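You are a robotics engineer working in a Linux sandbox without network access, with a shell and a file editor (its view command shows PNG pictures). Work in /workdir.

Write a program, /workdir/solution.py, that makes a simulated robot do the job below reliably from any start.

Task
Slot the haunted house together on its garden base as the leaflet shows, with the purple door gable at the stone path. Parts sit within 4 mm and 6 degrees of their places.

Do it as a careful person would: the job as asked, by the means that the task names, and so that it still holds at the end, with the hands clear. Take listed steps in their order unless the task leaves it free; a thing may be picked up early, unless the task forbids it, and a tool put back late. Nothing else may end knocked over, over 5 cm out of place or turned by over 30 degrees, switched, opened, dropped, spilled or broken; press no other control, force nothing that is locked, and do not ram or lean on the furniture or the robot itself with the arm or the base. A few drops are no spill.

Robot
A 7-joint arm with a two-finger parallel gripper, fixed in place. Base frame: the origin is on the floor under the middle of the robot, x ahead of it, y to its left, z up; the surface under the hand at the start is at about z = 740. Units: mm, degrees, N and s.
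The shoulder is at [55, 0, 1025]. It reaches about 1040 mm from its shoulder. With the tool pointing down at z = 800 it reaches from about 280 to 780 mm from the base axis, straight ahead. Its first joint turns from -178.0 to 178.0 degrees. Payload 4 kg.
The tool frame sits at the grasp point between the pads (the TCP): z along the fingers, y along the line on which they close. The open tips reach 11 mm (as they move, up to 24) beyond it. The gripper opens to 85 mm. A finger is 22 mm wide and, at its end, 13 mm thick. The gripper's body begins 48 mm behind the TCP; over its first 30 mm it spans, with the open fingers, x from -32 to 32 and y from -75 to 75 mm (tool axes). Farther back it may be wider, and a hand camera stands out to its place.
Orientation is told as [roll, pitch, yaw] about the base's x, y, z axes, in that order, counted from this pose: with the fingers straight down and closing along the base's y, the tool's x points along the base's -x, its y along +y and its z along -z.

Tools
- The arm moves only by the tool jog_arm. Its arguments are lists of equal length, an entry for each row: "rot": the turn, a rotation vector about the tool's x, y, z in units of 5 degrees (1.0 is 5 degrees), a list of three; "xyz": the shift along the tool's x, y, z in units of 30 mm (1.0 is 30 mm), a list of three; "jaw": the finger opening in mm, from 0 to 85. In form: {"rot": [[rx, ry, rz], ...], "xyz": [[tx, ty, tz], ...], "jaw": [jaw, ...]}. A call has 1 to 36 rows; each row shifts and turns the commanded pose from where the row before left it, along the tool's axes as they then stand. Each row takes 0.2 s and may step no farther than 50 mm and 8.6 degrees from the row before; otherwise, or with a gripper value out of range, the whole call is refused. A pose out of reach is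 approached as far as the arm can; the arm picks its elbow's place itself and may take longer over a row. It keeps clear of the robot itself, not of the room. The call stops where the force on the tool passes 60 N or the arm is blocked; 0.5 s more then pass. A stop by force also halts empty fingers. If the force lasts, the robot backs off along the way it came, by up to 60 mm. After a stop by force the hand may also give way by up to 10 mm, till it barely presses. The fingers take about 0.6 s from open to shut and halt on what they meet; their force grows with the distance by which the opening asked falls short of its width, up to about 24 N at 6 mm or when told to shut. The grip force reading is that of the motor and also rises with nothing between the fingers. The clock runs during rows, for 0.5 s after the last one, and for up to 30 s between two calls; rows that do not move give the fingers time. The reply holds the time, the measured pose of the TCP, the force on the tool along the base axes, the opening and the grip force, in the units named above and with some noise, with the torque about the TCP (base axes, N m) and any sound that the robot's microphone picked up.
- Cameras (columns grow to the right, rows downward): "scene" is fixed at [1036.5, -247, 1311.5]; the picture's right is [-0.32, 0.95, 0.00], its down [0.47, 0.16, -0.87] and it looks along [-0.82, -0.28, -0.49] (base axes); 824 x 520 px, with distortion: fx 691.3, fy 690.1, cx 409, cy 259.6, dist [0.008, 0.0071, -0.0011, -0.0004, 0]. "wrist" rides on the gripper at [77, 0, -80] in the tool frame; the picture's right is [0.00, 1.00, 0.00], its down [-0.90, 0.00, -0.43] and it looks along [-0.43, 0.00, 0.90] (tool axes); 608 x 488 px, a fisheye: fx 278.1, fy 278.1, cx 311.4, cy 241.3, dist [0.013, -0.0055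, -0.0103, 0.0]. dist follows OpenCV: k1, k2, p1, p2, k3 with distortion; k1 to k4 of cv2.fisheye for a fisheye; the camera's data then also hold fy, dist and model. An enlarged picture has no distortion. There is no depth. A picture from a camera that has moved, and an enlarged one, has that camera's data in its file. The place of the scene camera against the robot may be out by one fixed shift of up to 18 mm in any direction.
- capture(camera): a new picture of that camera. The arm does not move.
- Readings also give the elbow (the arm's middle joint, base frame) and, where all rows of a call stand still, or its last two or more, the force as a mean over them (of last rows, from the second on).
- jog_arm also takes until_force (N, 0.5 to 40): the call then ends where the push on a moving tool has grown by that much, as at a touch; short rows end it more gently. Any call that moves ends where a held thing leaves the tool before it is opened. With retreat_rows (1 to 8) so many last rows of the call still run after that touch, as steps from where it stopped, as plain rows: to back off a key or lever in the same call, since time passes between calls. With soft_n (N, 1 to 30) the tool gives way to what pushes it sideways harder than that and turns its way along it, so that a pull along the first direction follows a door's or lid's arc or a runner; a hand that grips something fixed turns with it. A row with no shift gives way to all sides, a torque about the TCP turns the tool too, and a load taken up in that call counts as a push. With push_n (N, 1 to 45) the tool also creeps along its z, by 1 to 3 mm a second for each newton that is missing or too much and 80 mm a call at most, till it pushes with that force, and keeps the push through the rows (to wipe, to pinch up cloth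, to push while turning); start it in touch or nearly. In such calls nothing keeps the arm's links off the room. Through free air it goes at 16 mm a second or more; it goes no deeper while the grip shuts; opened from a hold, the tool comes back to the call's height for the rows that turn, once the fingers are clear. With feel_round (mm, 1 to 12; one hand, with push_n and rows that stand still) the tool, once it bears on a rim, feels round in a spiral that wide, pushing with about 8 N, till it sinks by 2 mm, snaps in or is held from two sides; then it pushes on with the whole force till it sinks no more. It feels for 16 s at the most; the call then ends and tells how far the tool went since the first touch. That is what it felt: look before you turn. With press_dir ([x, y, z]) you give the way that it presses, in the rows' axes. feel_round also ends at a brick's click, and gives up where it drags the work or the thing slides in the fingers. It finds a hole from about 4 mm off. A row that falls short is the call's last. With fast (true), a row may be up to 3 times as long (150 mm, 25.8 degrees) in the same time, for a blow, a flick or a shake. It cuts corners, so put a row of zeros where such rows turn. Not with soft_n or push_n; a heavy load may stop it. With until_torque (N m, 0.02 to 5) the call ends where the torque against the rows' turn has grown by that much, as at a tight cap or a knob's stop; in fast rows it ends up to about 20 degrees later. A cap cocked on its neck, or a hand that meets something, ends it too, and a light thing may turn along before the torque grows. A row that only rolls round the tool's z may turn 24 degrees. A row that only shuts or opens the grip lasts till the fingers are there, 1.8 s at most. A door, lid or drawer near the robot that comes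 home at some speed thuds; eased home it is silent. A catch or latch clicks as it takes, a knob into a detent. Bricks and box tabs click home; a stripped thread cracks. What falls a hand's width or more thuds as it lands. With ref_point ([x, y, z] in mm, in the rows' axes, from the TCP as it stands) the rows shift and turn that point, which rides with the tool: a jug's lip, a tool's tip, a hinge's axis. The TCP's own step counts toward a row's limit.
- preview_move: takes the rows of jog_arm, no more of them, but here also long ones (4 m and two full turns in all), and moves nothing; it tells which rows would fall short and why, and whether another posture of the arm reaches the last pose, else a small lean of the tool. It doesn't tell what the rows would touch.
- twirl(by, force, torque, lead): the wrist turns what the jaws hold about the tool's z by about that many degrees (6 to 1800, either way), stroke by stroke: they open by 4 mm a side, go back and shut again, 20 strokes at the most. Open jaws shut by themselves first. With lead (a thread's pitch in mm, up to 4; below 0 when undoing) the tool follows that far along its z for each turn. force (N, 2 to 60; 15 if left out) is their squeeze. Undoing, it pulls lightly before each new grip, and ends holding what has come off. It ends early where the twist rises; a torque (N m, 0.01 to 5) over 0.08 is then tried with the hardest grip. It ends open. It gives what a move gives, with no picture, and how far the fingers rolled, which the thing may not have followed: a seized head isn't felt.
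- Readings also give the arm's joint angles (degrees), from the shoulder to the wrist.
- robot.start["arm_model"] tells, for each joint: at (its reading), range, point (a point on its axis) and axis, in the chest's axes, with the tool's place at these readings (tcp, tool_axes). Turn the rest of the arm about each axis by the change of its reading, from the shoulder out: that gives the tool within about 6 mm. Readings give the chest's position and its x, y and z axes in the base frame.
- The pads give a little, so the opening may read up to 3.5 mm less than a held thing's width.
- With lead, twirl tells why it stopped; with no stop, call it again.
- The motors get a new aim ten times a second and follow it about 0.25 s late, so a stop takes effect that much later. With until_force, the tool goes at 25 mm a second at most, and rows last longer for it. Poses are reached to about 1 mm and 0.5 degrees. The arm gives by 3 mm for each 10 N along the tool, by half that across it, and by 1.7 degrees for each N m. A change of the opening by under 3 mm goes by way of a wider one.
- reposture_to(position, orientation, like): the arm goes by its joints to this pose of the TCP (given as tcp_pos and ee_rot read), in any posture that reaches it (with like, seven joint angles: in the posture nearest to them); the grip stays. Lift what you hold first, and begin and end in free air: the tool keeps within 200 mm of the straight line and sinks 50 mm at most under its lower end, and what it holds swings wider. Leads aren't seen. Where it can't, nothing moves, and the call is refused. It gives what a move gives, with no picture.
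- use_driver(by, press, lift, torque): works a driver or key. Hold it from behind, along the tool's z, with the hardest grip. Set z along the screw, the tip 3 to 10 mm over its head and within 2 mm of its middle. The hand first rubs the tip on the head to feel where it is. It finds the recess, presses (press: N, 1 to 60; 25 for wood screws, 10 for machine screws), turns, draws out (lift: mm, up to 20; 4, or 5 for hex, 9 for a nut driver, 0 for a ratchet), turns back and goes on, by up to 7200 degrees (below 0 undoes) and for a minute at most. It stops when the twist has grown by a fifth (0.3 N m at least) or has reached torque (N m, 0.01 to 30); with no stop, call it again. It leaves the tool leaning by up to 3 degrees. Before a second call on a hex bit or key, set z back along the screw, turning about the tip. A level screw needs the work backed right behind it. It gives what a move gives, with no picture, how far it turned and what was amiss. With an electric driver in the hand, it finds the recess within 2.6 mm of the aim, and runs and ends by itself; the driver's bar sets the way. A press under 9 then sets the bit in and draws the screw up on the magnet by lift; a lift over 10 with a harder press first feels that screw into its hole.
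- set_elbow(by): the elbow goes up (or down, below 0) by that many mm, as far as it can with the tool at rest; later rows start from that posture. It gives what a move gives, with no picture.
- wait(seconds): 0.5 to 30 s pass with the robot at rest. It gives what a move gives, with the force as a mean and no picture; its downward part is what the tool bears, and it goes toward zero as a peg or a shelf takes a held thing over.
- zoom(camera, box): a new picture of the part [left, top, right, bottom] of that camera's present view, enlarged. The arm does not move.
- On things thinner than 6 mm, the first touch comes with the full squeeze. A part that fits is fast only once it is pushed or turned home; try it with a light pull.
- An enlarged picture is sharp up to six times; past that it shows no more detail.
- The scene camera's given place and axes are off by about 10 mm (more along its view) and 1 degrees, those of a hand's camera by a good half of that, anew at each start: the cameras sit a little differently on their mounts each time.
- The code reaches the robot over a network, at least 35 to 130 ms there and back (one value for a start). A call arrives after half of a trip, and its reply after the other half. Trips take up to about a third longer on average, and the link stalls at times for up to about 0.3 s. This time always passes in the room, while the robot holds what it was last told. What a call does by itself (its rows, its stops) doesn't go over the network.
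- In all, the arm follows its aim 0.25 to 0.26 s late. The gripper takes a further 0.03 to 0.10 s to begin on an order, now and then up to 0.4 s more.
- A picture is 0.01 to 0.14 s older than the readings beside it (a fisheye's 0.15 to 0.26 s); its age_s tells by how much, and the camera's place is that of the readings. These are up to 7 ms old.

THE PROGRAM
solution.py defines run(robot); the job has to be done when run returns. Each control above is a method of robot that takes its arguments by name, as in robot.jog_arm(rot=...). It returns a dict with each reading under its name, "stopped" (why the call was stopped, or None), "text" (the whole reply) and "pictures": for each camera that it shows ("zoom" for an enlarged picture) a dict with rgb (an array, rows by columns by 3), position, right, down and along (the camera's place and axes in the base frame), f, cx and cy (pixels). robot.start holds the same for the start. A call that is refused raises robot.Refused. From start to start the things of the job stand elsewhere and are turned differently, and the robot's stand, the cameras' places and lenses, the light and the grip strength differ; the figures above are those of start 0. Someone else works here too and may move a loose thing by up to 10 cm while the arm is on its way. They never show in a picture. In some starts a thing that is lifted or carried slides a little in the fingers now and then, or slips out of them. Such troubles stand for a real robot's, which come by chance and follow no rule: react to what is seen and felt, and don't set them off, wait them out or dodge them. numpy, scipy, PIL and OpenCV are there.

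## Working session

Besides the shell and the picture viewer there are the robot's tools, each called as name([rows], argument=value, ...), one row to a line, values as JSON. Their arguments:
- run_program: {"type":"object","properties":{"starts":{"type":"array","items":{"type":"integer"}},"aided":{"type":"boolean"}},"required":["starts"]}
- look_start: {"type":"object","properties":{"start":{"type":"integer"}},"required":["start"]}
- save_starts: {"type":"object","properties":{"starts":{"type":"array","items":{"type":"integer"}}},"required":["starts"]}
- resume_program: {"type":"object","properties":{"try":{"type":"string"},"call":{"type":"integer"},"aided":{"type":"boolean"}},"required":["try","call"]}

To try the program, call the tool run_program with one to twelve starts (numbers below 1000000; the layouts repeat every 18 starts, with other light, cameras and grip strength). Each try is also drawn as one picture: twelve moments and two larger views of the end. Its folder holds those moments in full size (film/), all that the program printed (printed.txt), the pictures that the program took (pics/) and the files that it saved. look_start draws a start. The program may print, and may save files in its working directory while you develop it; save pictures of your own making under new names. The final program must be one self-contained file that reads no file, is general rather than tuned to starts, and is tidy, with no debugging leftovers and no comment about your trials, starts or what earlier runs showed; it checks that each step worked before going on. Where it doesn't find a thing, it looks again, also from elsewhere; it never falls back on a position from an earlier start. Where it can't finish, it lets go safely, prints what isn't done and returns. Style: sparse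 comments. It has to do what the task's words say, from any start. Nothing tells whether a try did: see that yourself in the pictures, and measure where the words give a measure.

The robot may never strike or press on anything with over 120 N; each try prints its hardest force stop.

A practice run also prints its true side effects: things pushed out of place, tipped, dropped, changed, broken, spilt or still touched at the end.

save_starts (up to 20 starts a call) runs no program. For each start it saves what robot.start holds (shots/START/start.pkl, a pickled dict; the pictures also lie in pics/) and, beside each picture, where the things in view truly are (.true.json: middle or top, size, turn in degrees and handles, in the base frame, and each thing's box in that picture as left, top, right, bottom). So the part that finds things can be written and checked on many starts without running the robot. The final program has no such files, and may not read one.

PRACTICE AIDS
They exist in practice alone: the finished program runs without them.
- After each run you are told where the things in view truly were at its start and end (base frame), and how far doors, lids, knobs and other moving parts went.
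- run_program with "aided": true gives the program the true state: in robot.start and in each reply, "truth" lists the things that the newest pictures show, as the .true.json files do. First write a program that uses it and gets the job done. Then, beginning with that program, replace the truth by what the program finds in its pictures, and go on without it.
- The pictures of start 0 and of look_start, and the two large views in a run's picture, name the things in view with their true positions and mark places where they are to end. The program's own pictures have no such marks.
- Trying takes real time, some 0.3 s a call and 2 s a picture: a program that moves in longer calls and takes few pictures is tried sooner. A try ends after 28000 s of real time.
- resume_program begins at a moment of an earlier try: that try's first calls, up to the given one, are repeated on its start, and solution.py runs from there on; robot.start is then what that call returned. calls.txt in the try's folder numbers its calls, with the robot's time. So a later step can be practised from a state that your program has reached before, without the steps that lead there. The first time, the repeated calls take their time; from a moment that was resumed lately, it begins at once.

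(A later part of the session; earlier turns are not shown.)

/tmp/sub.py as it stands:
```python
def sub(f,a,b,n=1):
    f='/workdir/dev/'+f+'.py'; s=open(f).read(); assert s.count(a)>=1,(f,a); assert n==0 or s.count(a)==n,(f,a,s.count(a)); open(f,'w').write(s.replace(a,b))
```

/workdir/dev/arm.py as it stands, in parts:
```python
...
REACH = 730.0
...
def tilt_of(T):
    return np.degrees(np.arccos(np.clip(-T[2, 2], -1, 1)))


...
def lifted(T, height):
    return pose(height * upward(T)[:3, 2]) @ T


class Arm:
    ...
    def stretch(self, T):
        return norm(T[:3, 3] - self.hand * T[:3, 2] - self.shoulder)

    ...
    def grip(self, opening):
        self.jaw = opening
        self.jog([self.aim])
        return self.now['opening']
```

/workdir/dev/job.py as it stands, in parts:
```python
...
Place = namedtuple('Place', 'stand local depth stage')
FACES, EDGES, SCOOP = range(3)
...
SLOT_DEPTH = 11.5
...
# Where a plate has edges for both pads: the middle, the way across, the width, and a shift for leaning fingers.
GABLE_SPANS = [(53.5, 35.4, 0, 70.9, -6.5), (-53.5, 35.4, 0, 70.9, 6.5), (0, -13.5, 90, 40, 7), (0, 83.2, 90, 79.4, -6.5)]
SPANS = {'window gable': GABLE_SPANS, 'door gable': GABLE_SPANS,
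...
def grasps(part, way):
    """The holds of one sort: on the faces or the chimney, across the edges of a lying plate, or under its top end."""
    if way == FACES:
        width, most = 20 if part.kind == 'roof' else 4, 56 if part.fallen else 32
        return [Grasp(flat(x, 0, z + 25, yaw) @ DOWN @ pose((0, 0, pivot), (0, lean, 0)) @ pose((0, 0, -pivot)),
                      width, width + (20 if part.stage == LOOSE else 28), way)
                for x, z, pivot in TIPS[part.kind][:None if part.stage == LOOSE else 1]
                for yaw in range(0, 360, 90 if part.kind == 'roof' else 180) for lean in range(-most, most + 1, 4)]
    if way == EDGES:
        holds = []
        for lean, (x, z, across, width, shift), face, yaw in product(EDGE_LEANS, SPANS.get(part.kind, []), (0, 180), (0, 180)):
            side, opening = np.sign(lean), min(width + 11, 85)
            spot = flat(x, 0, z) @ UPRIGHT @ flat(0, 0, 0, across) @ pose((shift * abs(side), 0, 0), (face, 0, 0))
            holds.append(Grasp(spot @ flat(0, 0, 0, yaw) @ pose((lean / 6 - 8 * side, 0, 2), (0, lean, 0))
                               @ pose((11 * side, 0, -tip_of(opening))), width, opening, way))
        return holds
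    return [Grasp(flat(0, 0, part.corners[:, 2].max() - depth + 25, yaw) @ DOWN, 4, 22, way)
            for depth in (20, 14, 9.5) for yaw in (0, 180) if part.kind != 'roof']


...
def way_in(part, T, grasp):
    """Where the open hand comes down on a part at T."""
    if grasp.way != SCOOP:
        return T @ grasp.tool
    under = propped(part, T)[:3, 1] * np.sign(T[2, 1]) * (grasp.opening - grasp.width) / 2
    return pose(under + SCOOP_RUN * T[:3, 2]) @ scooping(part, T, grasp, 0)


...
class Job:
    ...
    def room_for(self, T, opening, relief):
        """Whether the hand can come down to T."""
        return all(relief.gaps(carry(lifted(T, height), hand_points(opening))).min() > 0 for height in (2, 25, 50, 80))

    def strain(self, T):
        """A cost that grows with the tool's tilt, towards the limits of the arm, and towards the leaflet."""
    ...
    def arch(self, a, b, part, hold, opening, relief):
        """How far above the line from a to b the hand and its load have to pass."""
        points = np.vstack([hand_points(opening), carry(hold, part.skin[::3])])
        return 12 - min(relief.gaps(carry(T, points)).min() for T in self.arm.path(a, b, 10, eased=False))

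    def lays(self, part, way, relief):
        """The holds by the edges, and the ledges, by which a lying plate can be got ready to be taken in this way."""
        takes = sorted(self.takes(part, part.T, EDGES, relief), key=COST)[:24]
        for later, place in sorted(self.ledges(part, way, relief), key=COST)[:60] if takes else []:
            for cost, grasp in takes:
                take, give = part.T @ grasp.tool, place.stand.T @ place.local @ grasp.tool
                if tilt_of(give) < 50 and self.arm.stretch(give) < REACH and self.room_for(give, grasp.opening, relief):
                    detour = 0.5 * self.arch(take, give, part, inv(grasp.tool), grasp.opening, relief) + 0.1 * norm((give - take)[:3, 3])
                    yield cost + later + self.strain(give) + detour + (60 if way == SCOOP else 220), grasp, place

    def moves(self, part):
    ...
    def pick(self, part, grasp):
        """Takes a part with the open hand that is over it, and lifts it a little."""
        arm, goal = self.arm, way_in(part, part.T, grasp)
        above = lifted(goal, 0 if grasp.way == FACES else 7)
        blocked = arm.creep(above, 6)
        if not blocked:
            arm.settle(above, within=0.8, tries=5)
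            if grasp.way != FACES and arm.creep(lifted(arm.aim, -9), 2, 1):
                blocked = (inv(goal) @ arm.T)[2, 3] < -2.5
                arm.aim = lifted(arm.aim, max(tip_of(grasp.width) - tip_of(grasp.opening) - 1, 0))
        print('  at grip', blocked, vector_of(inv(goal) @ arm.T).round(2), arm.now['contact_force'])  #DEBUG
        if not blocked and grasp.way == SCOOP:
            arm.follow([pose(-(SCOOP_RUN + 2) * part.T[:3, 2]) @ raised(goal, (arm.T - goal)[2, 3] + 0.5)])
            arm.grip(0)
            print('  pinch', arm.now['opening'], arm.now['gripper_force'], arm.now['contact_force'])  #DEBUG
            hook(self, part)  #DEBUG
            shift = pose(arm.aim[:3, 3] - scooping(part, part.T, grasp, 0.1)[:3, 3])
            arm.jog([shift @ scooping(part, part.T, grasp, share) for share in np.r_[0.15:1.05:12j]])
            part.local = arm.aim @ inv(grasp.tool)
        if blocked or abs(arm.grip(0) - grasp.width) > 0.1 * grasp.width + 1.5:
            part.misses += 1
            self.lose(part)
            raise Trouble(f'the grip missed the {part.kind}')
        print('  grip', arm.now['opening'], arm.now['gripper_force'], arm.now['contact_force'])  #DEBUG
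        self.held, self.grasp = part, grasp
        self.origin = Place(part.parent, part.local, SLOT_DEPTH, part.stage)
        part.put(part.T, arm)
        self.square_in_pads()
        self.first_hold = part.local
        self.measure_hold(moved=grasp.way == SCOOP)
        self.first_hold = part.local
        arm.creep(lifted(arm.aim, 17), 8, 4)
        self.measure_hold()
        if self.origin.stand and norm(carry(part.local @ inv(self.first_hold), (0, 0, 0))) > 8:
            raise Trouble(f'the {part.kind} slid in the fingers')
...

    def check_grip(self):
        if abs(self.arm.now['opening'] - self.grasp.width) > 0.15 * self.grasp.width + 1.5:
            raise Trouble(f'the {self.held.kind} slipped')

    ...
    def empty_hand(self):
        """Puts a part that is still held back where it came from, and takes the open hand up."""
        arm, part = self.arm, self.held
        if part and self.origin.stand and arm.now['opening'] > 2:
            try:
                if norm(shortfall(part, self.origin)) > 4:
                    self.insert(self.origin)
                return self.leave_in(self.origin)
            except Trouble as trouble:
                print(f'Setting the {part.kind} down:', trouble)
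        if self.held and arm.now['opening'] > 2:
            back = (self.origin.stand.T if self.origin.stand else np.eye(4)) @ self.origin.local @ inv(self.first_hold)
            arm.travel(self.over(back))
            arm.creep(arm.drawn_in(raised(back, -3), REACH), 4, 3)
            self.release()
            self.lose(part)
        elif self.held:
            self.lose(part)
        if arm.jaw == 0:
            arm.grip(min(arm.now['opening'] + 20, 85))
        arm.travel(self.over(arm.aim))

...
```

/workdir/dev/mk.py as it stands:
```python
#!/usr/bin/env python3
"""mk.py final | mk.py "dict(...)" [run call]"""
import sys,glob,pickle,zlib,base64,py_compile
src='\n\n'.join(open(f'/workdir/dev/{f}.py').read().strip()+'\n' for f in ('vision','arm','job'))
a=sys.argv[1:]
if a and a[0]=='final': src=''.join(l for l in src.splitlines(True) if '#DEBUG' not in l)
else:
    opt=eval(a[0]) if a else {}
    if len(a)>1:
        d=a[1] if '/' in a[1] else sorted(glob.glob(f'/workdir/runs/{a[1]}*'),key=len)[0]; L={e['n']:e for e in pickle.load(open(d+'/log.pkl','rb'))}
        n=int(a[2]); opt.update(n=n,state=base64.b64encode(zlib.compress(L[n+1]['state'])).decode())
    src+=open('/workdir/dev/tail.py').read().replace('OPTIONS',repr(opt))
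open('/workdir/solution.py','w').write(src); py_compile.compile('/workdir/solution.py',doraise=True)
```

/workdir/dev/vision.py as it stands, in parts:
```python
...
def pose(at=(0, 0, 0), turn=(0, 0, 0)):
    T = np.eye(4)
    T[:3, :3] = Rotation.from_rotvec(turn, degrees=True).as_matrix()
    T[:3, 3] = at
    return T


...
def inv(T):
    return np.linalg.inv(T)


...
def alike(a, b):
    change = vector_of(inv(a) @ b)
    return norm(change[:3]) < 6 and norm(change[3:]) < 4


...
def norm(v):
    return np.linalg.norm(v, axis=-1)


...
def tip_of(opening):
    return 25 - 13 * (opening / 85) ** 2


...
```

```bash
cd /workdir; export OMP_NUM_THREADS=1; cat > /tmp/e.py <<'E'
exec(open('/tmp/sub.py').read())
sub('job','pose((lean / 6 - 8 * side, 0, 2), (0, lean, 0))','pose((lean / 10 - 4.4 * side, 0, 2), (0, lean, 0))')
sub('job','(0, 83.2, 90, 79.4, -6.5)]','(0, 83.2, 90, 79.4, -8)]')
sub('job','''                blocked = (inv(goal) @ arm.T)[2, 3] < -2.5
                arm.aim = lifted(arm.aim, max(tip_of(grasp.width) - tip_of(grasp.opening) - 1, 0))
''','''                blocked = (inv(goal) @ arm.T)[2, 3] < -3 - part.misses
                arm.aim = lifted(arm.aim, max((tip_of(grasp.opening) - tip_of(grasp.width)) * goal[2, 2] - 0.7, 0))
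''')
sub('job','''        if blocked or abs(arm.grip(0) - grasp.width) > 0.1 * grasp.width + 1.5:
''','''        if not blocked:
            arm.grip(max(grasp.width - 12, 0))
        if blocked or not self.gripping():
''')
sub('job','''        arm, goal = self.arm, way_in(part, part.T, grasp)
''','''        arm, self.grasp, goal = self.arm, grasp, way_in(part, part.T, grasp)
''')
sub('job','''        self.held, self.grasp = part, grasp
        self.origin = Place(part.parent, part.local, SLOT_DEPTH, part.stage)
''','''        self.held, self.origin = part, Place(part.parent, part.local, SLOT_DEPTH, part.stage)
''')
sub('job','''    def check_grip(self):
        if abs(self.arm.now['opening'] - self.grasp.width) > 0.15 * self.grasp.width + 1.5:
''','''    def gripping(self):
        return abs(self.arm.now['opening'] - self.grasp.width) < min(0.14 * self.grasp.width + 1.5, 7)

    def check_grip(self):
        if not self.gripping():
''')
sub('job',"if part and self.origin.stand and arm.now['opening'] > 2:","if part and self.origin.stand and self.gripping():")
sub('job',"if self.held and arm.now['opening'] > 2:","if self.held and arm.now['opening'] > arm.jaw + 2:")
sub('job','''        if arm.jaw == 0:
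            arm.grip(min(arm.now['opening'] + 20, 85))
''','''        if self.grasp and arm.jaw < self.grasp.width:
            arm.grip(min(arm.now['opening'] + 20, 85))
''')
sub('job','''                if tilt_of(give) < 50 and self.arm.stretch(give) < REACH and self.room_for(give, grasp.opening, relief):
                    detour = 0.5 * self.arch(take, give, part, inv(grasp.tool), grasp.opening, relief) + 0.1 * norm((give - take)[:3, 3])
                    yield cost + later + self.strain(give) + detour + (60 if way == SCOOP else 220), grasp, place
''','''                if (tilt_of(give) < 50 and self.arm.stretch(give) < REACH and not alike(take, give)
                        and self.room_for(give, grasp.opening, relief)):
                    height = self.arch(take, give, part, inv(grasp.tool), grasp.opening, relief)
                    yield (cost + later + self.strain(give) + 0.5 * height + 0.1 * norm((give - take)[:3, 3])
                           + (60 if way == SCOOP else 220)), grasp, place
''')
E
python3 /tmp/e.py; grep -n "arm.jaw\|\.grip(" dev/job.py
```

```text
479:        arm.jaw = 0
504:            self.arm.jaw = grasp.opening
516:        part.misses, arm.jaw = part.misses + 1, 0
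541:            arm.grip(0)
548:            arm.grip(max(grasp.width - 12, 0))
643:        arm.grip(min(self.grasp.opening, arm.now['opening'] + 20))
691:        if self.held and arm.now['opening'] > arm.jaw + 2:
699:        if self.grasp and arm.jaw < self.grasp.width:
700:            arm.grip(min(arm.now['opening'] + 20, 85))
```

```bash
cd /workdir; python3 dev/mk.py "dict(drops=['window gable','door gable'],one='only',leg=1,out=15)"
```

```text
(no output)
```

run_program(starts=[144,145,146,147,150,151,152,153,160,161,166,167], aided=true)

```text
start 144: the program ran to its end; ended at 207 s after 103 calls; force stops 0; side effects: none; picture: runs/024_start144/film.png
truly, at the start (base frame, mm): garden base middle [325.0, -487.0, 748.0], turned 175.0 degrees; door gable middle [584.0, -518.0, 811.0], turned -150.0 degrees; window gable middle [102.0, -631.0, 811.0], turned 170.0 degrees; bare tree middle [115.0, -558.0, 796.0], turned 170.0 degrees; ghost middle [509.0, -389.0, 778.0], turned -150.0 degrees; house side middle [547.0, -454.0, 779.0], turned -150.0 degrees; house side middle [128.0, -484.0, 779.0], turned 170.0 degrees; house roof middle [334.0, -332.0, 789.0], turned 178.0 degrees; slotted block middle [115.0, -558.0, 748.0], turned 170.0 degrees; short leg middle [-204.0, -581.0, 775.0], turned 0.0 degrees; short leg middle [-204.0, -627.0, 775.0], turned 0.0 degrees; long leg middle [-196.0, -673.0, 777.0], turned 0.0 degrees; leg block middle [-200.0, -650.0, 751.0], turned 180.0 degrees; long leg middle [-196.0, -719.0, 777.0], turned 0.0 degrees
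truly, at the end (base frame, mm): garden base middle [324.0, -489.0, 748.0], turned 175.0 degrees; door gable middle [584.0, -518.0, 811.0], turned -150.0 degrees; window gable middle [348.0, -547.0, 811.0], turned 175.0 degrees; bare tree middle [115.0, -558.0, 796.0], turned 170.0 degrees; ghost middle [509.0, -389.0, 778.0], turned -150.0 degrees; house side middle [547.0, -454.0, 779.0], turned -150.0 degrees; house side middle [128.0, -484.0, 779.0], turned 170.0 degrees; house roof middle [334.0, -332.0, 789.0], turned 178.0 degrees; slotted block middle [115.0, -558.0, 748.0], turned 170.0 degrees; slotted block middle [547.0, -454.0, 748.0], turned -150.0 degrees
[26 58s] DROP window gable 1 0.43 [ 276. -577.  904.]
[28 61s] Setback: the window gable slipped
[103 207s] The house is together.
real 364 cpu 51

start 145: the program ran to its end; ended at 268 s after 137 calls; force stops 0; side effects: none; picture: runs/024_start145/film.png
truly, at the start (base frame, mm): garden base middle [378.0, -553.0, 748.0], turned 79.0 degrees; door gable middle [588.0, -523.0, 811.0], turned -179.0 degrees; window gable middle [164.0, -615.0, 811.0], turned 164.0 degrees; bare tree middle [185.0, -542.0, 796.0], turned 164.0 degrees; ghost middle [584.0, -373.0, 778.0], turned -179.0 degrees; house side middle [586.0, -448.0, 779.0], turned -179.0 degrees; house side middle [205.0, -470.0, 779.0], turned 164.0 degrees; house roof middle [289.0, -323.0, 789.0], turned -9.0 degrees; short leg middle [-154.0, -581.0, 775.0], turned 0.0 degrees; slotted block middle [185.0, -542.0, 748.0], turned 164.0 degrees; short leg middle [-154.0, -627.0, 775.0], turned 0.0 degrees; long leg middle [-146.0, -673.0, 777.0], turned 0.0 degrees
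truly, at the end (base frame, mm): garden base middle [378.0, -555.0, 748.0], turned 79.0 degrees; door gable middle [393.0, -586.0, 811.0], turned -101.0 degrees; window gable middle [318.0, -571.0, 811.0], turned 79.0 degrees; bare tree middle [185.0, -542.0, 796.0], turned 164.0 degrees; ghost middle [584.0, -373.0, 778.0], turned -179.0 degrees; house side middle [586.0, -448.0, 779.0], turned -179.0 degrees; house side middle [206.0, -470.0, 779.0], turned 164.0 degrees; house roof middle [289.0, -323.0, 789.0], turned -9.0 degrees; slotted block middle [185.0, -542.0, 748.0], turned 164.0 degrees; slotted block middle [586.0, -448.0, 748.0], turned -179.0 degrees
[50 104s] DROP door gable 1 0.81 [ 405. -600.  903.]
[52 106s] Setback: the door gable slipped
[137 268s] The house is together.
real 458 cpu 65

start 146: the program ran to its end; ended at 212 s after 99 calls; force stops 0; side effects: none; picture: runs/024_start146/film.png
truly, at the start (base frame, mm): garden base middle [276.0, -571.0, 748.0], turned 5.0 degrees; door gable middle [480.0, -515.0, 811.0], turned 166.0 degrees; window gable middle [64.0, -661.0, 811.0], turned -176.0 degrees; bare tree middle [59.0, -587.0, 796.0], turned -176.0 degrees; ghost middle [515.0, -369.0, 778.0], turned 166.0 degrees; house side middle [498.0, -442.0, 779.0], turned 166.0 degrees; house side middle [53.0, -512.0, 779.0], turned -176.0 degrees; house roof middle [220.0, -356.0, 789.0], turned 117.0 degrees; short leg middle [-254.0, -581.0, 775.0], turned 0.0 degrees; short leg middle [-254.0, -627.0, 775.0], turned 0.0 degrees; slotted block middle [59.0, -587.0, 748.0], turned -176.0 degrees; long leg middle [-246.0, -673.0, 777.0], turned 0.0 degrees; leg block middle [-250.0, -650.0, 751.0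], turned 180.0 degrees; long leg middle [-246.0, -719.0, 777.0], turned 0.0 degrees
truly, at the end (base frame, mm): garden base middle [276.0, -571.0, 748.0], turned 5.0 degrees; door gable middle [251.0, -594.0, 811.0], turned -174.0 degrees; window gable middle [243.0, -518.0, 811.0], turned 5.0 degrees; bare tree middle [59.0, -587.0, 796.0], turned -176.0 degrees; ghost middle [515.0, -370.0, 778.0], turned 166.0 degrees; house side middle [497.0, -443.0, 779.0], turned 166.0 degrees; house side middle [53.0, -512.0, 779.0], turned -176.0 degrees; house roof middle [220.0, -356.0, 789.0], turned 117.0 degrees; slotted block middle [59.0, -587.0, 748.0], turned -176.0 degrees; slotted block middle [497.0, -443.0, 748.0], turned 166.0 degrees; leaflet middle [250.0, -833.0, 873.0], turned -179.0 degrees
[54 115s] DROP door gable 1 0.88 [ 259. -609.  902.]
[56 118s] Setback: the door gable slipped
[99 212s] The house is together.
real 407 cpu 64

start 147: the program ran to its end; ended at 191 s after 93 calls; force stops 0; side effects: none; picture: runs/024_start147/film.png
truly, at the start (base frame, mm): garden base middle [368.0, -567.0, 748.0], turned -178.0 degrees; door gable middle [568.0, -529.0, 811.0], turned -179.0 degrees; window gable middle [156.0, -523.0, 811.0], turned 179.0 degrees; bare tree middle [157.0, -448.0, 796.0], turned 179.0 degrees; ghost middle [565.0, -379.0, 778.0], turned -179.0 degrees; house side middle [566.0, -454.0, 779.0], turned -179.0 degrees; house side middle [158.0, -373.0, 779.0], turned 179.0 degrees; house roof middle [404.0, -391.0, 789.0], turned -26.0 degrees; slotted block middle [157.0, -448.0, 748.0], turned 179.0 degrees; slotted block middle [566.0, -454.0, 748.0], turned -179.0 degrees
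truly, at the end (base frame, mm): garden base middle [368.0, -566.0, 748.0], turned -178.0 degrees; door gable middle [395.0, -545.0, 811.0], turned -178.0 degrees; window gable middle [398.0, -621.0, 811.0], turned -178.0 degrees; bare tree middle [157.0, -448.0, 796.0], turned 179.0 degrees; ghost middle [565.0, -378.0, 778.0], turned -179.0 degrees; house side middle [566.0, -453.0, 779.0], turned -179.0 degrees; house side middle [158.0, -373.0, 779.0], turned 179.0 degrees; house roof middle [404.0, -391.0, 789.0], turned -26.0 degrees; slotted block middle [157.0, -448.0, 748.0], turned 179.0 degrees; slotted block middle [566.0, -453.0, 748.0], turned -179.0 degrees; leaflet middle [338.0, -833.0, 873.0], turned 167.0 degrees
[50 101s] DROP door gable 1 0.77 [ 409. -560.  903.]
[52 103s] Setback: the door gable slipped
[93 191s] The house is together.
real 358 cpu 57

start 150: the program ran to its end; ended at 3651 s after 1958 calls; force stops 1, the hardest at 60 N; side effects: none; picture: runs/024_start150/film.png
truly, at the start (base frame, mm): garden base middle [601.0, -369.0, 748.0], turned -132.0 degrees; door gable middle [750.0, -231.0, 811.0], turned -132.0 degrees; window gable middle [498.0, -551.0, 811.0], turned -133.0 degrees; bare tree middle [443.0, -501.0, 796.0], turned -133.0 degrees; ghost middle [639.0, -130.0, 778.0], turned -132.0 degrees; house side middle [694.0, -180.0, 779.0], turned -132.0 degrees; house side middle [387.0, -450.0, 779.0], turned -133.0 degrees; house roof middle [486.0, -218.0, 789.0], turned 120.0 degrees; slotted block middle [443.0, -501.0, 748.0], turned -133.0 degrees; slotted block middle [694.0, -180.0, 748.0], turned -132.0 degrees
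truly, at the end (base frame, mm): garden base middle [592.0, -341.0, 748.0], turned -140.0 degrees; door gable middle [750.0, -231.0, 811.0], turned -132.0 degrees; window gable middle [541.0, -389.0, 758.0], turned 72.0 degrees; bare tree middle [442.0, -500.0, 796.0], turned -132.0 degrees; ghost middle [639.0, -130.0, 778.0], turned -132.0 degrees; house side middle [694.0, -180.0, 779.0], turned -132.0 degrees; house side middle [387.0, -449.0, 779.0], turned -132.0 degrees; house roof middle [486.0, -218.0, 789.0], turned 120.0 degrees; slotted block middle [442.0, -500.0, 748.0], turned -132.0 degrees; slotted block middle [694.0, -180.0, 748.0], turned -132.0 degrees
[28 62s] DROP window gable 1 0.28 [ 554. -417.  902.]
[30 65s] Setback: the window gable slipped
[167 327s] Setback: the arm was stopped in row 4: the force on the tool passed its limit at 60 N (the readings are from after the stop); the commanded pose is now the measured one
[881 1628s] Setback: the window gable slipped
[1002 1865s] Setback: the arm was stopped in row 8: the held thing left the tool; the commanded pose is now the measured one
[1413 2649s] Setback: the arm was stopped in row 2: the held thing left the tool; the commanded pose is now the measured one
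[1438 2718s] Setback: the arm was stopped in row 5: the held thing left the tool; the commanded pose is now the measured one
[1958 3651s] Not in place: window gable
real 3637 cpu 465

start 151: the program ran to its end; ended at 275 s after 144 calls; force stops 0; side effects: none; picture: runs/024_start151/film.png
truly, at the start (base frame, mm): garden base middle [315.0, -518.0, 748.0], turned -5.0 degrees; door gable middle [541.0, -521.0, 811.0], turned 178.0 degrees; window gable middle [124.0, -526.0, 811.0], turned -174.0 degrees; bare tree middle [116.0, -451.0, 796.0], turned -174.0 degrees; ghost middle [546.0, -371.0, 778.0], turned 178.0 degrees; house side middle [543.0, -446.0, 779.0], turned 178.0 degrees; house side middle [107.0, -377.0, 779.0], turned -174.0 degrees; house roof middle [343.0, -332.0, 789.0], turned -154.0 degrees; slotted block middle [543.0, -446.0, 748.0], turned 178.0 degrees; tea light middle [735.0, -350.0, 759.0], turned 0.0 degrees; tea light middle [805.0, -350.0, 759.0], turned 0.0 degrees
truly, at the end (base frame, mm): garden base middle [315.0, -518.0, 748.0], turned -5.0 degrees; door gable middle [285.0, -535.0, 811.0], turned -5.0 degrees; window gable middle [292.0, -460.0, 811.0], turned -5.0 degrees; bare tree middle [116.0, -451.0, 796.0], turned -174.0 degrees; ghost middle [546.0, -371.0, 778.0], turned 178.0 degrees; house side middle [543.0, -446.0, 779.0], turned 178.0 degrees; house side middle [108.0, -377.0, 779.0], turned -174.0 degrees; house roof middle [343.0, -332.0, 789.0], turned -154.0 degrees; slotted block middle [116.0, -451.0, 748.0], turned -174.0 degrees; slotted block middle [543.0, -446.0, 748.0], turned 178.0 degrees; leaflet middle [334.0, -751.0, 873.0], turned 176.0 degrees
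[66 128s] DROP door gable 1 0.61 [ 355. -539.  904.]
[68 130s] Setback: the door gable slipped
[144 275s] The house is together.
real 454 cpu 65

start 152: the program ran to its end; ended at 204 s after 101 calls; force stops 0; side effects: none; picture: runs/024_start152/film.png
truly, at the start (base frame, mm): garden base middle [310.0, -620.0, 748.0], turned 169.0 degrees; door gable middle [500.0, -584.0, 811.0], turned 176.0 degrees; window gable middle [108.0, -604.0, 811.0], turned 179.0 degrees; bare tree middle [109.0, -529.0, 796.0], turned 179.0 degrees; ghost middle [509.0, -434.0, 778.0], turned 176.0 degrees; house side middle [505.0, -509.0, 779.0], turned 176.0 degrees; house side middle [110.0, -454.0, 779.0], turned 179.0 degrees; house roof middle [315.0, -414.0, 789.0], turned 170.0 degrees; short leg middle [-204.0, -631.0, 775.0], turned 0.0 degrees; short leg middle [-204.0, -677.0, 775.0], turned 0.0 degrees; long leg middle [-196.0, -723.0, 777.0], turned 0.0 degrees; leg block middle [-200.0, -700.0, 751.0], turned 180.0 degrees; slotted block middle [109.0, -529.0, 748.0], turned 179.0 degrees; long leg middle [-196.0, -769.0, 777.0], turned 0.0 degrees
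truly, at the end (base frame, mm): garden base middle [310.0, -620.0, 748.0], turned 169.0 degrees; door gable middle [341.0, -606.0, 811.0], turned 169.0 degrees; window gable middle [327.0, -680.0, 811.0], turned 169.0 degrees; bare tree middle [109.0, -529.0, 796.0], turned 179.0 degrees; ghost middle [509.0, -434.0, 778.0], turned 176.0 degrees; house side middle [505.0, -509.0, 779.0], turned 176.0 degrees; house side middle [110.0, -454.0, 779.0], turned 179.0 degrees; house roof middle [315.0, -414.0, 789.0], turned 170.0 degrees; slotted block middle [109.0, -529.0, 748.0], turned 179.0 degrees; slotted block middle [505.0, -509.0, 748.0], turned 176.0 degrees
[53 106s] DROP door gable 1 0.27 [ 398. -604.  905.]
[55 109s] Setback: the door gable slipped
[101 204s] The house is together.
real 405 cpu 66

start 153: the program ran to its end; ended at 161 s after 77 calls; force stops 0; side effects: none; picture: runs/024_start153/film.png
truly, at the start (base frame, mm): garden base middle [574.0, -363.0, 748.0], turned -133.0 degrees; door gable middle [718.0, -223.0, 811.0], turned -154.0 degrees; window gable middle [466.0, -530.0, 811.0], turned -136.0 degrees; bare tree middle [414.0, -476.0, 796.0], turned -136.0 degrees; ghost middle [651.0, -89.0, 778.0], turned -154.0 degrees; house side middle [685.0, -156.0, 779.0], turned -154.0 degrees; house side middle [362.0, -422.0, 779.0], turned -136.0 degrees; house roof middle [441.0, -245.0, 789.0], turned -67.0 degrees; slotted block middle [414.0, -476.0, 748.0], turned -136.0 degrees
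truly, at the end (base frame, mm): garden base middle [574.0, -363.0, 748.0], turned -133.0 degrees; door gable middle [718.0, -223.0, 811.0], turned -154.0 degrees; window gable middle [634.0, -380.0, 811.0], turned 47.0 degrees; bare tree middle [414.0, -476.0, 796.0], turned -136.0 degrees; ghost middle [651.0, -89.0, 778.0], turned -154.0 degrees; house side middle [685.0, -156.0, 779.0], turned -154.0 degrees; house side middle [362.0, -422.0, 779.0], turned -136.0 degrees; house roof middle [441.0, -245.0, 789.0], turned -67.0 degrees; slotted block middle [414.0, -476.0, 748.0], turned -136.0 degrees; slotted block middle [685.0, -156.0, 748.0], turned -154.0 degrees
[27 60s] Setback: the arm was stopped in row 9: the held thing left the tool; the commanded pose is now the measured one
[77 161s] The house is together.
real 346 cpu 56

start 160: the program ran to its end; ended at 227 s after 115 calls; force stops 0; side effects: none; picture: runs/024_start160/film.png
truly, at the start (base frame, mm): garden base middle [266.0, -669.0, 748.0], turned -170.0 degrees; door gable middle [459.0, -625.0, 811.0], turned 159.0 degrees; window gable middle [52.0, -687.0, 811.0], turned 180.0 degrees; bare tree middle [52.0, -612.0, 796.0], turned 180.0 degrees; ghost middle [512.0, -484.0, 778.0], turned 159.0 degrees; house side middle [485.0, -555.0, 779.0], turned 159.0 degrees; house side middle [52.0, -537.0, 779.0], turned 180.0 degrees; house roof middle [296.0, -475.0, 789.0], turned -164.0 degrees; slotted block middle [485.0, -555.0, 748.0], turned 159.0 degrees; slotted block middle [52.0, -612.0, 748.0], turned 180.0 degrees
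truly, at the end (base frame, mm): garden base middle [262.0, -634.0, 748.0], turned -170.0 degrees; door gable middle [286.0, -609.0, 811.0], turned -170.0 degrees; window gable middle [299.0, -684.0, 811.0], turned -170.0 degrees; bare tree middle [52.0, -612.0, 796.0], turned 180.0 degrees; ghost middle [512.0, -484.0, 778.0], turned 159.0 degrees; house side middle [486.0, -554.0, 779.0], turned 159.0 degrees; house side middle [52.0, -537.0, 779.0], turned 180.0 degrees; house roof middle [296.0, -475.0, 789.0], turned -164.0 degrees; slotted block middle [52.0, -612.0, 748.0], turned 180.0 degrees; slotted block middle [485.0, -554.0, 748.0], turned 159.0 degrees
[64 126s] DROP door gable 1 0.35 [ 329. -626.  905.]
[66 128s] Setback: the door gable slipped
[115 227s] The house is together.
real 404 cpu 58

start 161: the program ran to its end; ended at 167 s after 74 calls; force stops 0; side effects: none; picture: runs/024_start161/film.png
truly, at the start (base frame, mm): garden base middle [204.0, -652.0, 748.0], turned 174.0 degrees; door gable middle [408.0, -631.0, 811.0], turned 161.0 degrees; window gable middle [19.0, -675.0, 811.0], turned -176.0 degrees; bare tree middle [14.0, -600.0, 796.0], turned -176.0 degrees; ghost middle [457.0, -490.0, 778.0], turned 161.0 degrees; house side middle [432.0, -560.0, 779.0], turned 161.0 degrees; house side middle [8.0, -525.0, 779.0], turned -176.0 degrees; house roof middle [243.0, -455.0, 789.0], turned -157.0 degrees; tea light middle [635.0, -450.0, 759.0], turned 0.0 degrees; slotted block middle [432.0, -560.0, 748.0], turned 161.0 degrees; tea light middle [705.0, -450.0, 759.0], turned 0.0 degrees
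truly, at the end (base frame, mm): garden base middle [204.0, -651.0, 748.0], turned 174.0 degrees; door gable middle [408.0, -631.0, 811.0], turned 161.0 degrees; window gable middle [226.0, -709.0, 811.0], turned -6.0 degrees; bare tree middle [14.0, -599.0, 796.0], turned -176.0 degrees; ghost middle [457.0, -490.0, 778.0], turned 161.0 degrees; house side middle [432.0, -560.0, 779.0], turned 161.0 degrees; house side middle [8.0, -525.0, 779.0], turned -176.0 degrees; house roof middle [243.0, -455.0, 789.0], turned -157.0 degrees; slotted block middle [14.0, -599.0, 748.0], turned -176.0 degrees; slotted block middle [432.0, -560.0, 748.0], turned 161.0 degrees; leaflet middle [243.0, -910.0, 873.0], turned -166.0 degrees
[27 64s] DROP window gable 1 0.73 [ 221. -677.  903.]
[29 66s] Setback: the window gable slipped
[74 167s] The house is together.
real 358 cpu 55

start 166: the program ran to its end; ended at 248 s after 127 calls; force stops 0; side effects: none; picture: runs/024_start166/film.png
truly, at the start (base frame, mm): garden base middle [219.0, -609.0, 748.0], turned -172.0 degrees; door gable middle [441.0, -598.0, 811.0], turned -172.0 degrees; window gable middle [14.0, -714.0, 811.0], turned 177.0 degrees; bare tree middle [18.0, -639.0, 796.0], turned 177.0 degrees; ghost middle [421.0, -449.0, 778.0], turned -172.0 degrees; house side middle [431.0, -523.0, 779.0], turned -172.0 degrees; house side middle [22.0, -565.0, 779.0], turned 177.0 degrees; house roof middle [237.0, -435.0, 789.0], turned 18.0 degrees; slotted block middle [18.0, -639.0, 748.0], turned 177.0 degrees; short leg middle [-304.0, -681.0, 775.0], turned 0.0 degrees; short leg middle [-304.0, -727.0, 775.0], turned 0.0 degrees
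truly, at the end (base frame, mm): garden base middle [220.0, -608.0, 748.0], turned -172.0 degrees; door gable middle [245.0, -584.0, 811.0], turned -172.0 degrees; window gable middle [255.0, -660.0, 811.0], turned -172.0 degrees; bare tree middle [19.0, -633.0, 796.0], turned 177.0 degrees; ghost middle [421.0, -448.0, 778.0], turned -172.0 degrees; house side middle [431.0, -523.0, 779.0], turned -172.0 degrees; house side middle [23.0, -558.0, 779.0], turned 177.0 degrees; house roof middle [237.0, -435.0, 789.0], turned 18.0 degrees; slotted block middle [19.0, -633.0, 748.0], turned 177.0 degrees; slotted block middle [431.0, -523.0, 748.0], turned -172.0 degrees
[74 142s] DROP door gable 1 0.31 [ 300. -595.  902.]
[76 144s] Setback: the door gable slipped
[127 248s] The house is together.
real 431 cpu 65

start 167: the program ran to its end; ended at 149 s after 72 calls; force stops 0; side effects: none; picture: runs/024_start167/film.png
truly, at the start (base frame, mm): garden base middle [221.0, -617.0, 748.0], turned -175.0 degrees; door gable middle [420.0, -647.0, 811.0], turned 160.0 degrees; window gable middle [16.0, -671.0, 811.0], turned -176.0 degrees; bare tree middle [11.0, -597.0, 796.0], turned -176.0 degrees; ghost middle [471.0, -506.0, 778.0], turned 160.0 degrees; house side middle [445.0, -576.0, 779.0], turned 160.0 degrees; house side middle [6.0, -522.0, 779.0], turned -176.0 degrees; house roof middle [174.0, -435.0, 789.0], turned -119.0 degrees; slotted block middle [11.0, -597.0, 748.0], turned -176.0 degrees; short leg middle [-304.0, -681.0, 775.0], turned 0.0 degrees
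truly, at the end (base frame, mm): garden base middle [221.0, -617.0, 748.0], turned -175.0 degrees; door gable middle [420.0, -647.0, 811.0], turned 160.0 degrees; window gable middle [255.0, -670.0, 811.0], turned -175.0 degrees; bare tree middle [11.0, -597.0, 796.0], turned -176.0 degrees; ghost middle [471.0, -506.0, 778.0], turned 160.0 degrees; house side middle [445.0, -576.0, 779.0], turned 160.0 degrees; house side middle [6.0, -522.0, 779.0], turned -176.0 degrees; house roof middle [174.0, -435.0, 789.0], turned -119.0 degrees; slotted block middle [11.0, -597.0, 748.0], turned -176.0 degrees; slotted block middle [445.0, -576.0, 748.0], turned 160.0 degrees
[26 58s] DROP window gable 1 0.76 [ 250. -652.  903.]
[28 60s] Setback: the window gable slipped
[72 149s] The house is together.
real 333 cpu 52
```

```bash
cd /workdir; f(){ awk -v a=$2 -v b=$3 '{n=substr($1,2)+0} n>=a && n<=b' runs/$1/dbg.txt | grep -v "preview" | cut -c1-170; }; f 024_start150 28 215 | grep -v "truth\|hold"; grep "\] plan" runs/024_start150/dbg.txt | cut -c1-140 | awk 'NR%4==0' | head -24
```

```text
[28 62s]     !! 28 heard: thud
[28 62s] DROP window gable 1 0.28 [ 554. -417.  902.]
[30 65s] Setback: the window gable slipped
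[40 80s] hunt window gable 0.91+0.60 0.91+0.52 0.14+0.45 0.22+0.41 0.24+0.41 0.13+0.39 0.16+0.37 0.22+0.37 0.07+0.60 0.11+0.60
[48 106s] inspect window gable 0.83 [ 568.6 -513.9  756.6] [[-0.0, 0.01, 1.0], [0.84, -0.54, 0.01]]
[49 106s] plan window gable cost 131 stage 2>2 on base way 1 70.9 at [54. 35.] tilt 0 0 stretch 693 659 twist 99 -67
[52 122s]   at grip False [ 0.3   0.86 -0.45  0.05  0.24  0.05] [-0.9, 0.4, 0.9]
[53 123s]   grip 70.8 37.7 [0.9, -1.5, 5.0]
[59 135s]   laid 11.999996822647404 [ 0.76  0.57 -0.52] 70.8
[69 150s] inspect window gable 0.82 [ 557.5 -369.4  757.3] [[0.01, -0.0, 1.0], [-0.96, 0.27, 0.01]]
[70 150s] plan window gable cost 129 stage 2>2 on base way 1 70.9 at [54. 35.] tilt 0 0 stretch 663 659 twist -65 -64
[75 167s]   at grip False [-0.59 -0.21  0.73  0.35  0.06  0.03] [1.0, -0.2, 0.5]
[76 168s]   grip 70.9 37.1 [0.4, 0.4, 7.4]
[82 175s]   laid 11.999996822647404 [-0.84  0.09  0.47] 70.9
[92 190s] inspect window gable 0.84 [ 539.3 -388.8  757.2] [[-0.0, 0.0, 1.0], [-0.95, 0.3, -0.0]]
[93 190s] plan window gable cost 127 stage 2>2 on base way 1 70.9 at [54. 35.] tilt 0 0 stretch 658 659 twist -65 -67
[96 204s]   at grip False [ 0.51 -1.12  0.99  0.1  -0.14  0.11] [-0.3, -0.4, -0.1]
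[97 205s]   grip 70.9 38.0 [1.0, -1.1, 5.6]
[103 212s]   laid 11.999996822647404 [0.48 0.15 0.82] 70.9
[113 227s] inspect window gable 0.82 [ 558.3 -368.   757.2] [[0.0, 0.0, 1.0], [-0.96, 0.29, 0.0]]
[114 227s] plan window gable cost 129 stage 2>2 on base way 1 70.9 at [54. 35.] tilt 0 0 stretch 660 659 twist -67 -64
[119 244s]   at grip False [ 0.95  0.41  0.88  0.18 -0.2   0.14] [-1.5, 0.2, 1.8]
[120 245s]   grip 71.0 38.1 [-3.7, 0.7, 8.1]
[126 252s]   laid 11.99999682264729 [-0.63  0.48  0.14] 71.0
[136 267s] inspect window gable 0.81 [ 539.2 -389.6  757.7] [[0.0, 0.0, 1.0], [-0.96, 0.29, 0.0]]
[137 267s] plan window gable cost 127 stage 2>2 on base way 1 70.9 at [54. 35.] tilt 0 0 stretch 661 659 twist -64 -67
[142 284s]   at grip False [-0.12 -0.45  1.08  0.05  0.   -0.17] [0.3, 0.1, 0.2]
[143 285s]   grip 70.5 37.6 [0.6, 0.6, 5.9]
[149 292s]   laid 11.999996822647404 [-0.06  0.14  0.39] 70.5
[159 308s] inspect window gable 0.78 [ 558.6 -367.3  757.8] [[0.0, -0.0, 1.0], [-0.96, 0.29, 0.0]]
[160 308s] plan window gable cost 129 stage 2>2 on base way 1 70.9 at [54. 35.] tilt 0 0 stretch 661 659 twist -67 -64
[164 324s]   at grip False [-0.92 -0.5   1.31  0.27 -0.03 -0.17] [-0.5, -0.7, 0.7]
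[165 325s]   grip 71.0 37.1 [-1.4, 0.0, 5.5]
[167 327s]     !! stopped in row 4: the force on the tool passed its limit at 60 N (the readings are from after the stop); the commanded pose is now the measured one
[167 327s] Setback: the arm was stopped in row 4: the force on the tool passed its limit at 60 N (the readings are from after the stop); the commanded pose is now the mea
[177 342s] hunt window gable 0.93+0.50 0.68+0.45 0.12+0.42 0.21+0.41 0.93+0.40 0.14+0.38 0.18+0.38 0.18+0.35 0.05+0.50 0.05+0.50 0.08+0.50 0.07+0.50
[185 372s] inspect window gable 0.65 [ 552.9 -361.3  757.5] [[0.0, -0.01, 1.0], [-0.93, 0.36, 0.01]]
[186 372s] plan window gable cost 129 stage 2>2 on base way 1 70.9 at [54. 35.] tilt 0 0 stretch 651 660 twist -71 -68
[192 391s]   at grip False [-0.02 -0.    0.35 -0.01 -0.01 -0.13] [0.0, 0.1, -0.1]
[193 392s]   grip 70.8 37.6 [1.0, 0.2, 5.8]
[199 398s]   laid 11.999996822647404 [-0.31  0.35 -0.63] 70.8
[209 413s] inspect window gable 0.63 [ 560.2 -368.4  757.7] [[0.01, -0.01, 1.0], [-0.95, 0.31, 0.01]]
[210 413s] plan window gable cost 129 stage 2>2 on base way 1 70.9 at [54. 35.] tilt 1 0 stretch 665 659 twist -68 -65
[215 431s]   at grip False [-0.84  0.09  0.25  0.08 -0.04  0.12] [-0.9, 0.6, 0.2]
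[93 190s] plan window gable cost 127 stage 2>2 on base way 1 70.9 at [54. 35.] tilt 0 0 stretch 658 659 twist -65 -67
[186 372s] plan window gable cost 129 stage 2>2 on base way 1 70.9 at [54. 35.] tilt 0 0 stretch 651 660 twist -71 -68
[280 536s] plan window gable cost 130 stage 2>2 on base way 1 70.9 at [54. 35.] tilt 0 0 stretch 659 660 twist -65 -68
[370 697s] plan window gable cost 130 stage 2>2 on base way 1 70.9 at [54. 35.] tilt 0 0 stretch 660 660 twist -66 -68
[459 875s] plan window gable cost 130 stage 2>2 on base way 1 70.9 at [54. 35.] tilt 0 0 stretch 660 660 twist -65 -68
[552 1039s] plan window gable cost 130 stage 2>2 on base way 1 70.9 at [54. 35.] tilt 0 0 stretch 659 660 twist -66 -68
[643 1202s] plan window gable cost 130 stage 2>2 on base way 1 70.9 at [54. 35.] tilt 0 0 stretch 661 660 twist -66 -68
[734 1364s] plan window gable cost 130 stage 2>2 on base way 1 70.9 at [54. 35.] tilt 0 0 stretch 659 660 twist -65 -68
[827 1528s] plan window gable cost 130 stage 2>2 on base way 1 70.9 at [54. 35.] tilt 0 0 stretch 661 660 twist -65 -68
[924 1721s] plan window gable cost 129 stage 2>2 on base way 1 70.9 at [54. 35.] tilt 0 0 stretch 658 659 twist -68 -65
[1021 1915s] plan window gable cost 130 stage 2>2 on base way 1 70.9 at [54. 35.] tilt 0 0 stretch 659 660 twist -64 -68
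[1109 2073s] plan window gable cost 130 stage 2>2 on base way 1 70.9 at [54. 35.] tilt 1 0 stretch 656 660 twist -66 -68
[1202 2252s] plan window gable cost 131 stage 2>2 on base way 1 70.9 at [54. 35.] tilt 1 0 stretch 665 660 twist -65 -68
[1293 2430s] plan window gable cost 130 stage 2>2 on base way 1 70.9 at [54. 35.] tilt 0 0 stretch 658 660 twist -66 -68
[1384 2591s] plan window gable cost 130 stage 2>2 on base way 1 70.9 at [54. 35.] tilt 0 0 stretch 659 660 twist -66 -68
[1478 2804s] plan window gable cost 129 stage 2>2 on base way 1 70.9 at [54. 35.] tilt 0 0 stretch 661 659 twist -68 -65
[1569 2965s] plan window gable cost 129 stage 2>2 on base way 1 70.9 at [54. 35.] tilt 0 0 stretch 661 659 twist -68 -65
[1662 3125s] plan window gable cost 129 stage 2>2 on base way 1 70.9 at [54. 35.] tilt 0 0 stretch 660 659 twist -68 -65
[1753 3286s] plan window gable cost 129 stage 2>2 on base way 1 70.9 at [54. 35.] tilt 0 0 stretch 661 659 twist -67 -65
[1845 3447s] plan window gable cost 129 stage 2>2 on base way 1 70.9 at [54. 35.] tilt 0 0 stretch 662 659 twist -68 -65
[1933 3604s] plan window gable cost 129 stage 2>2 on base way 1 70.9 at [54. 35.] tilt 0 0 stretch 661 659 twist -68 -65
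```

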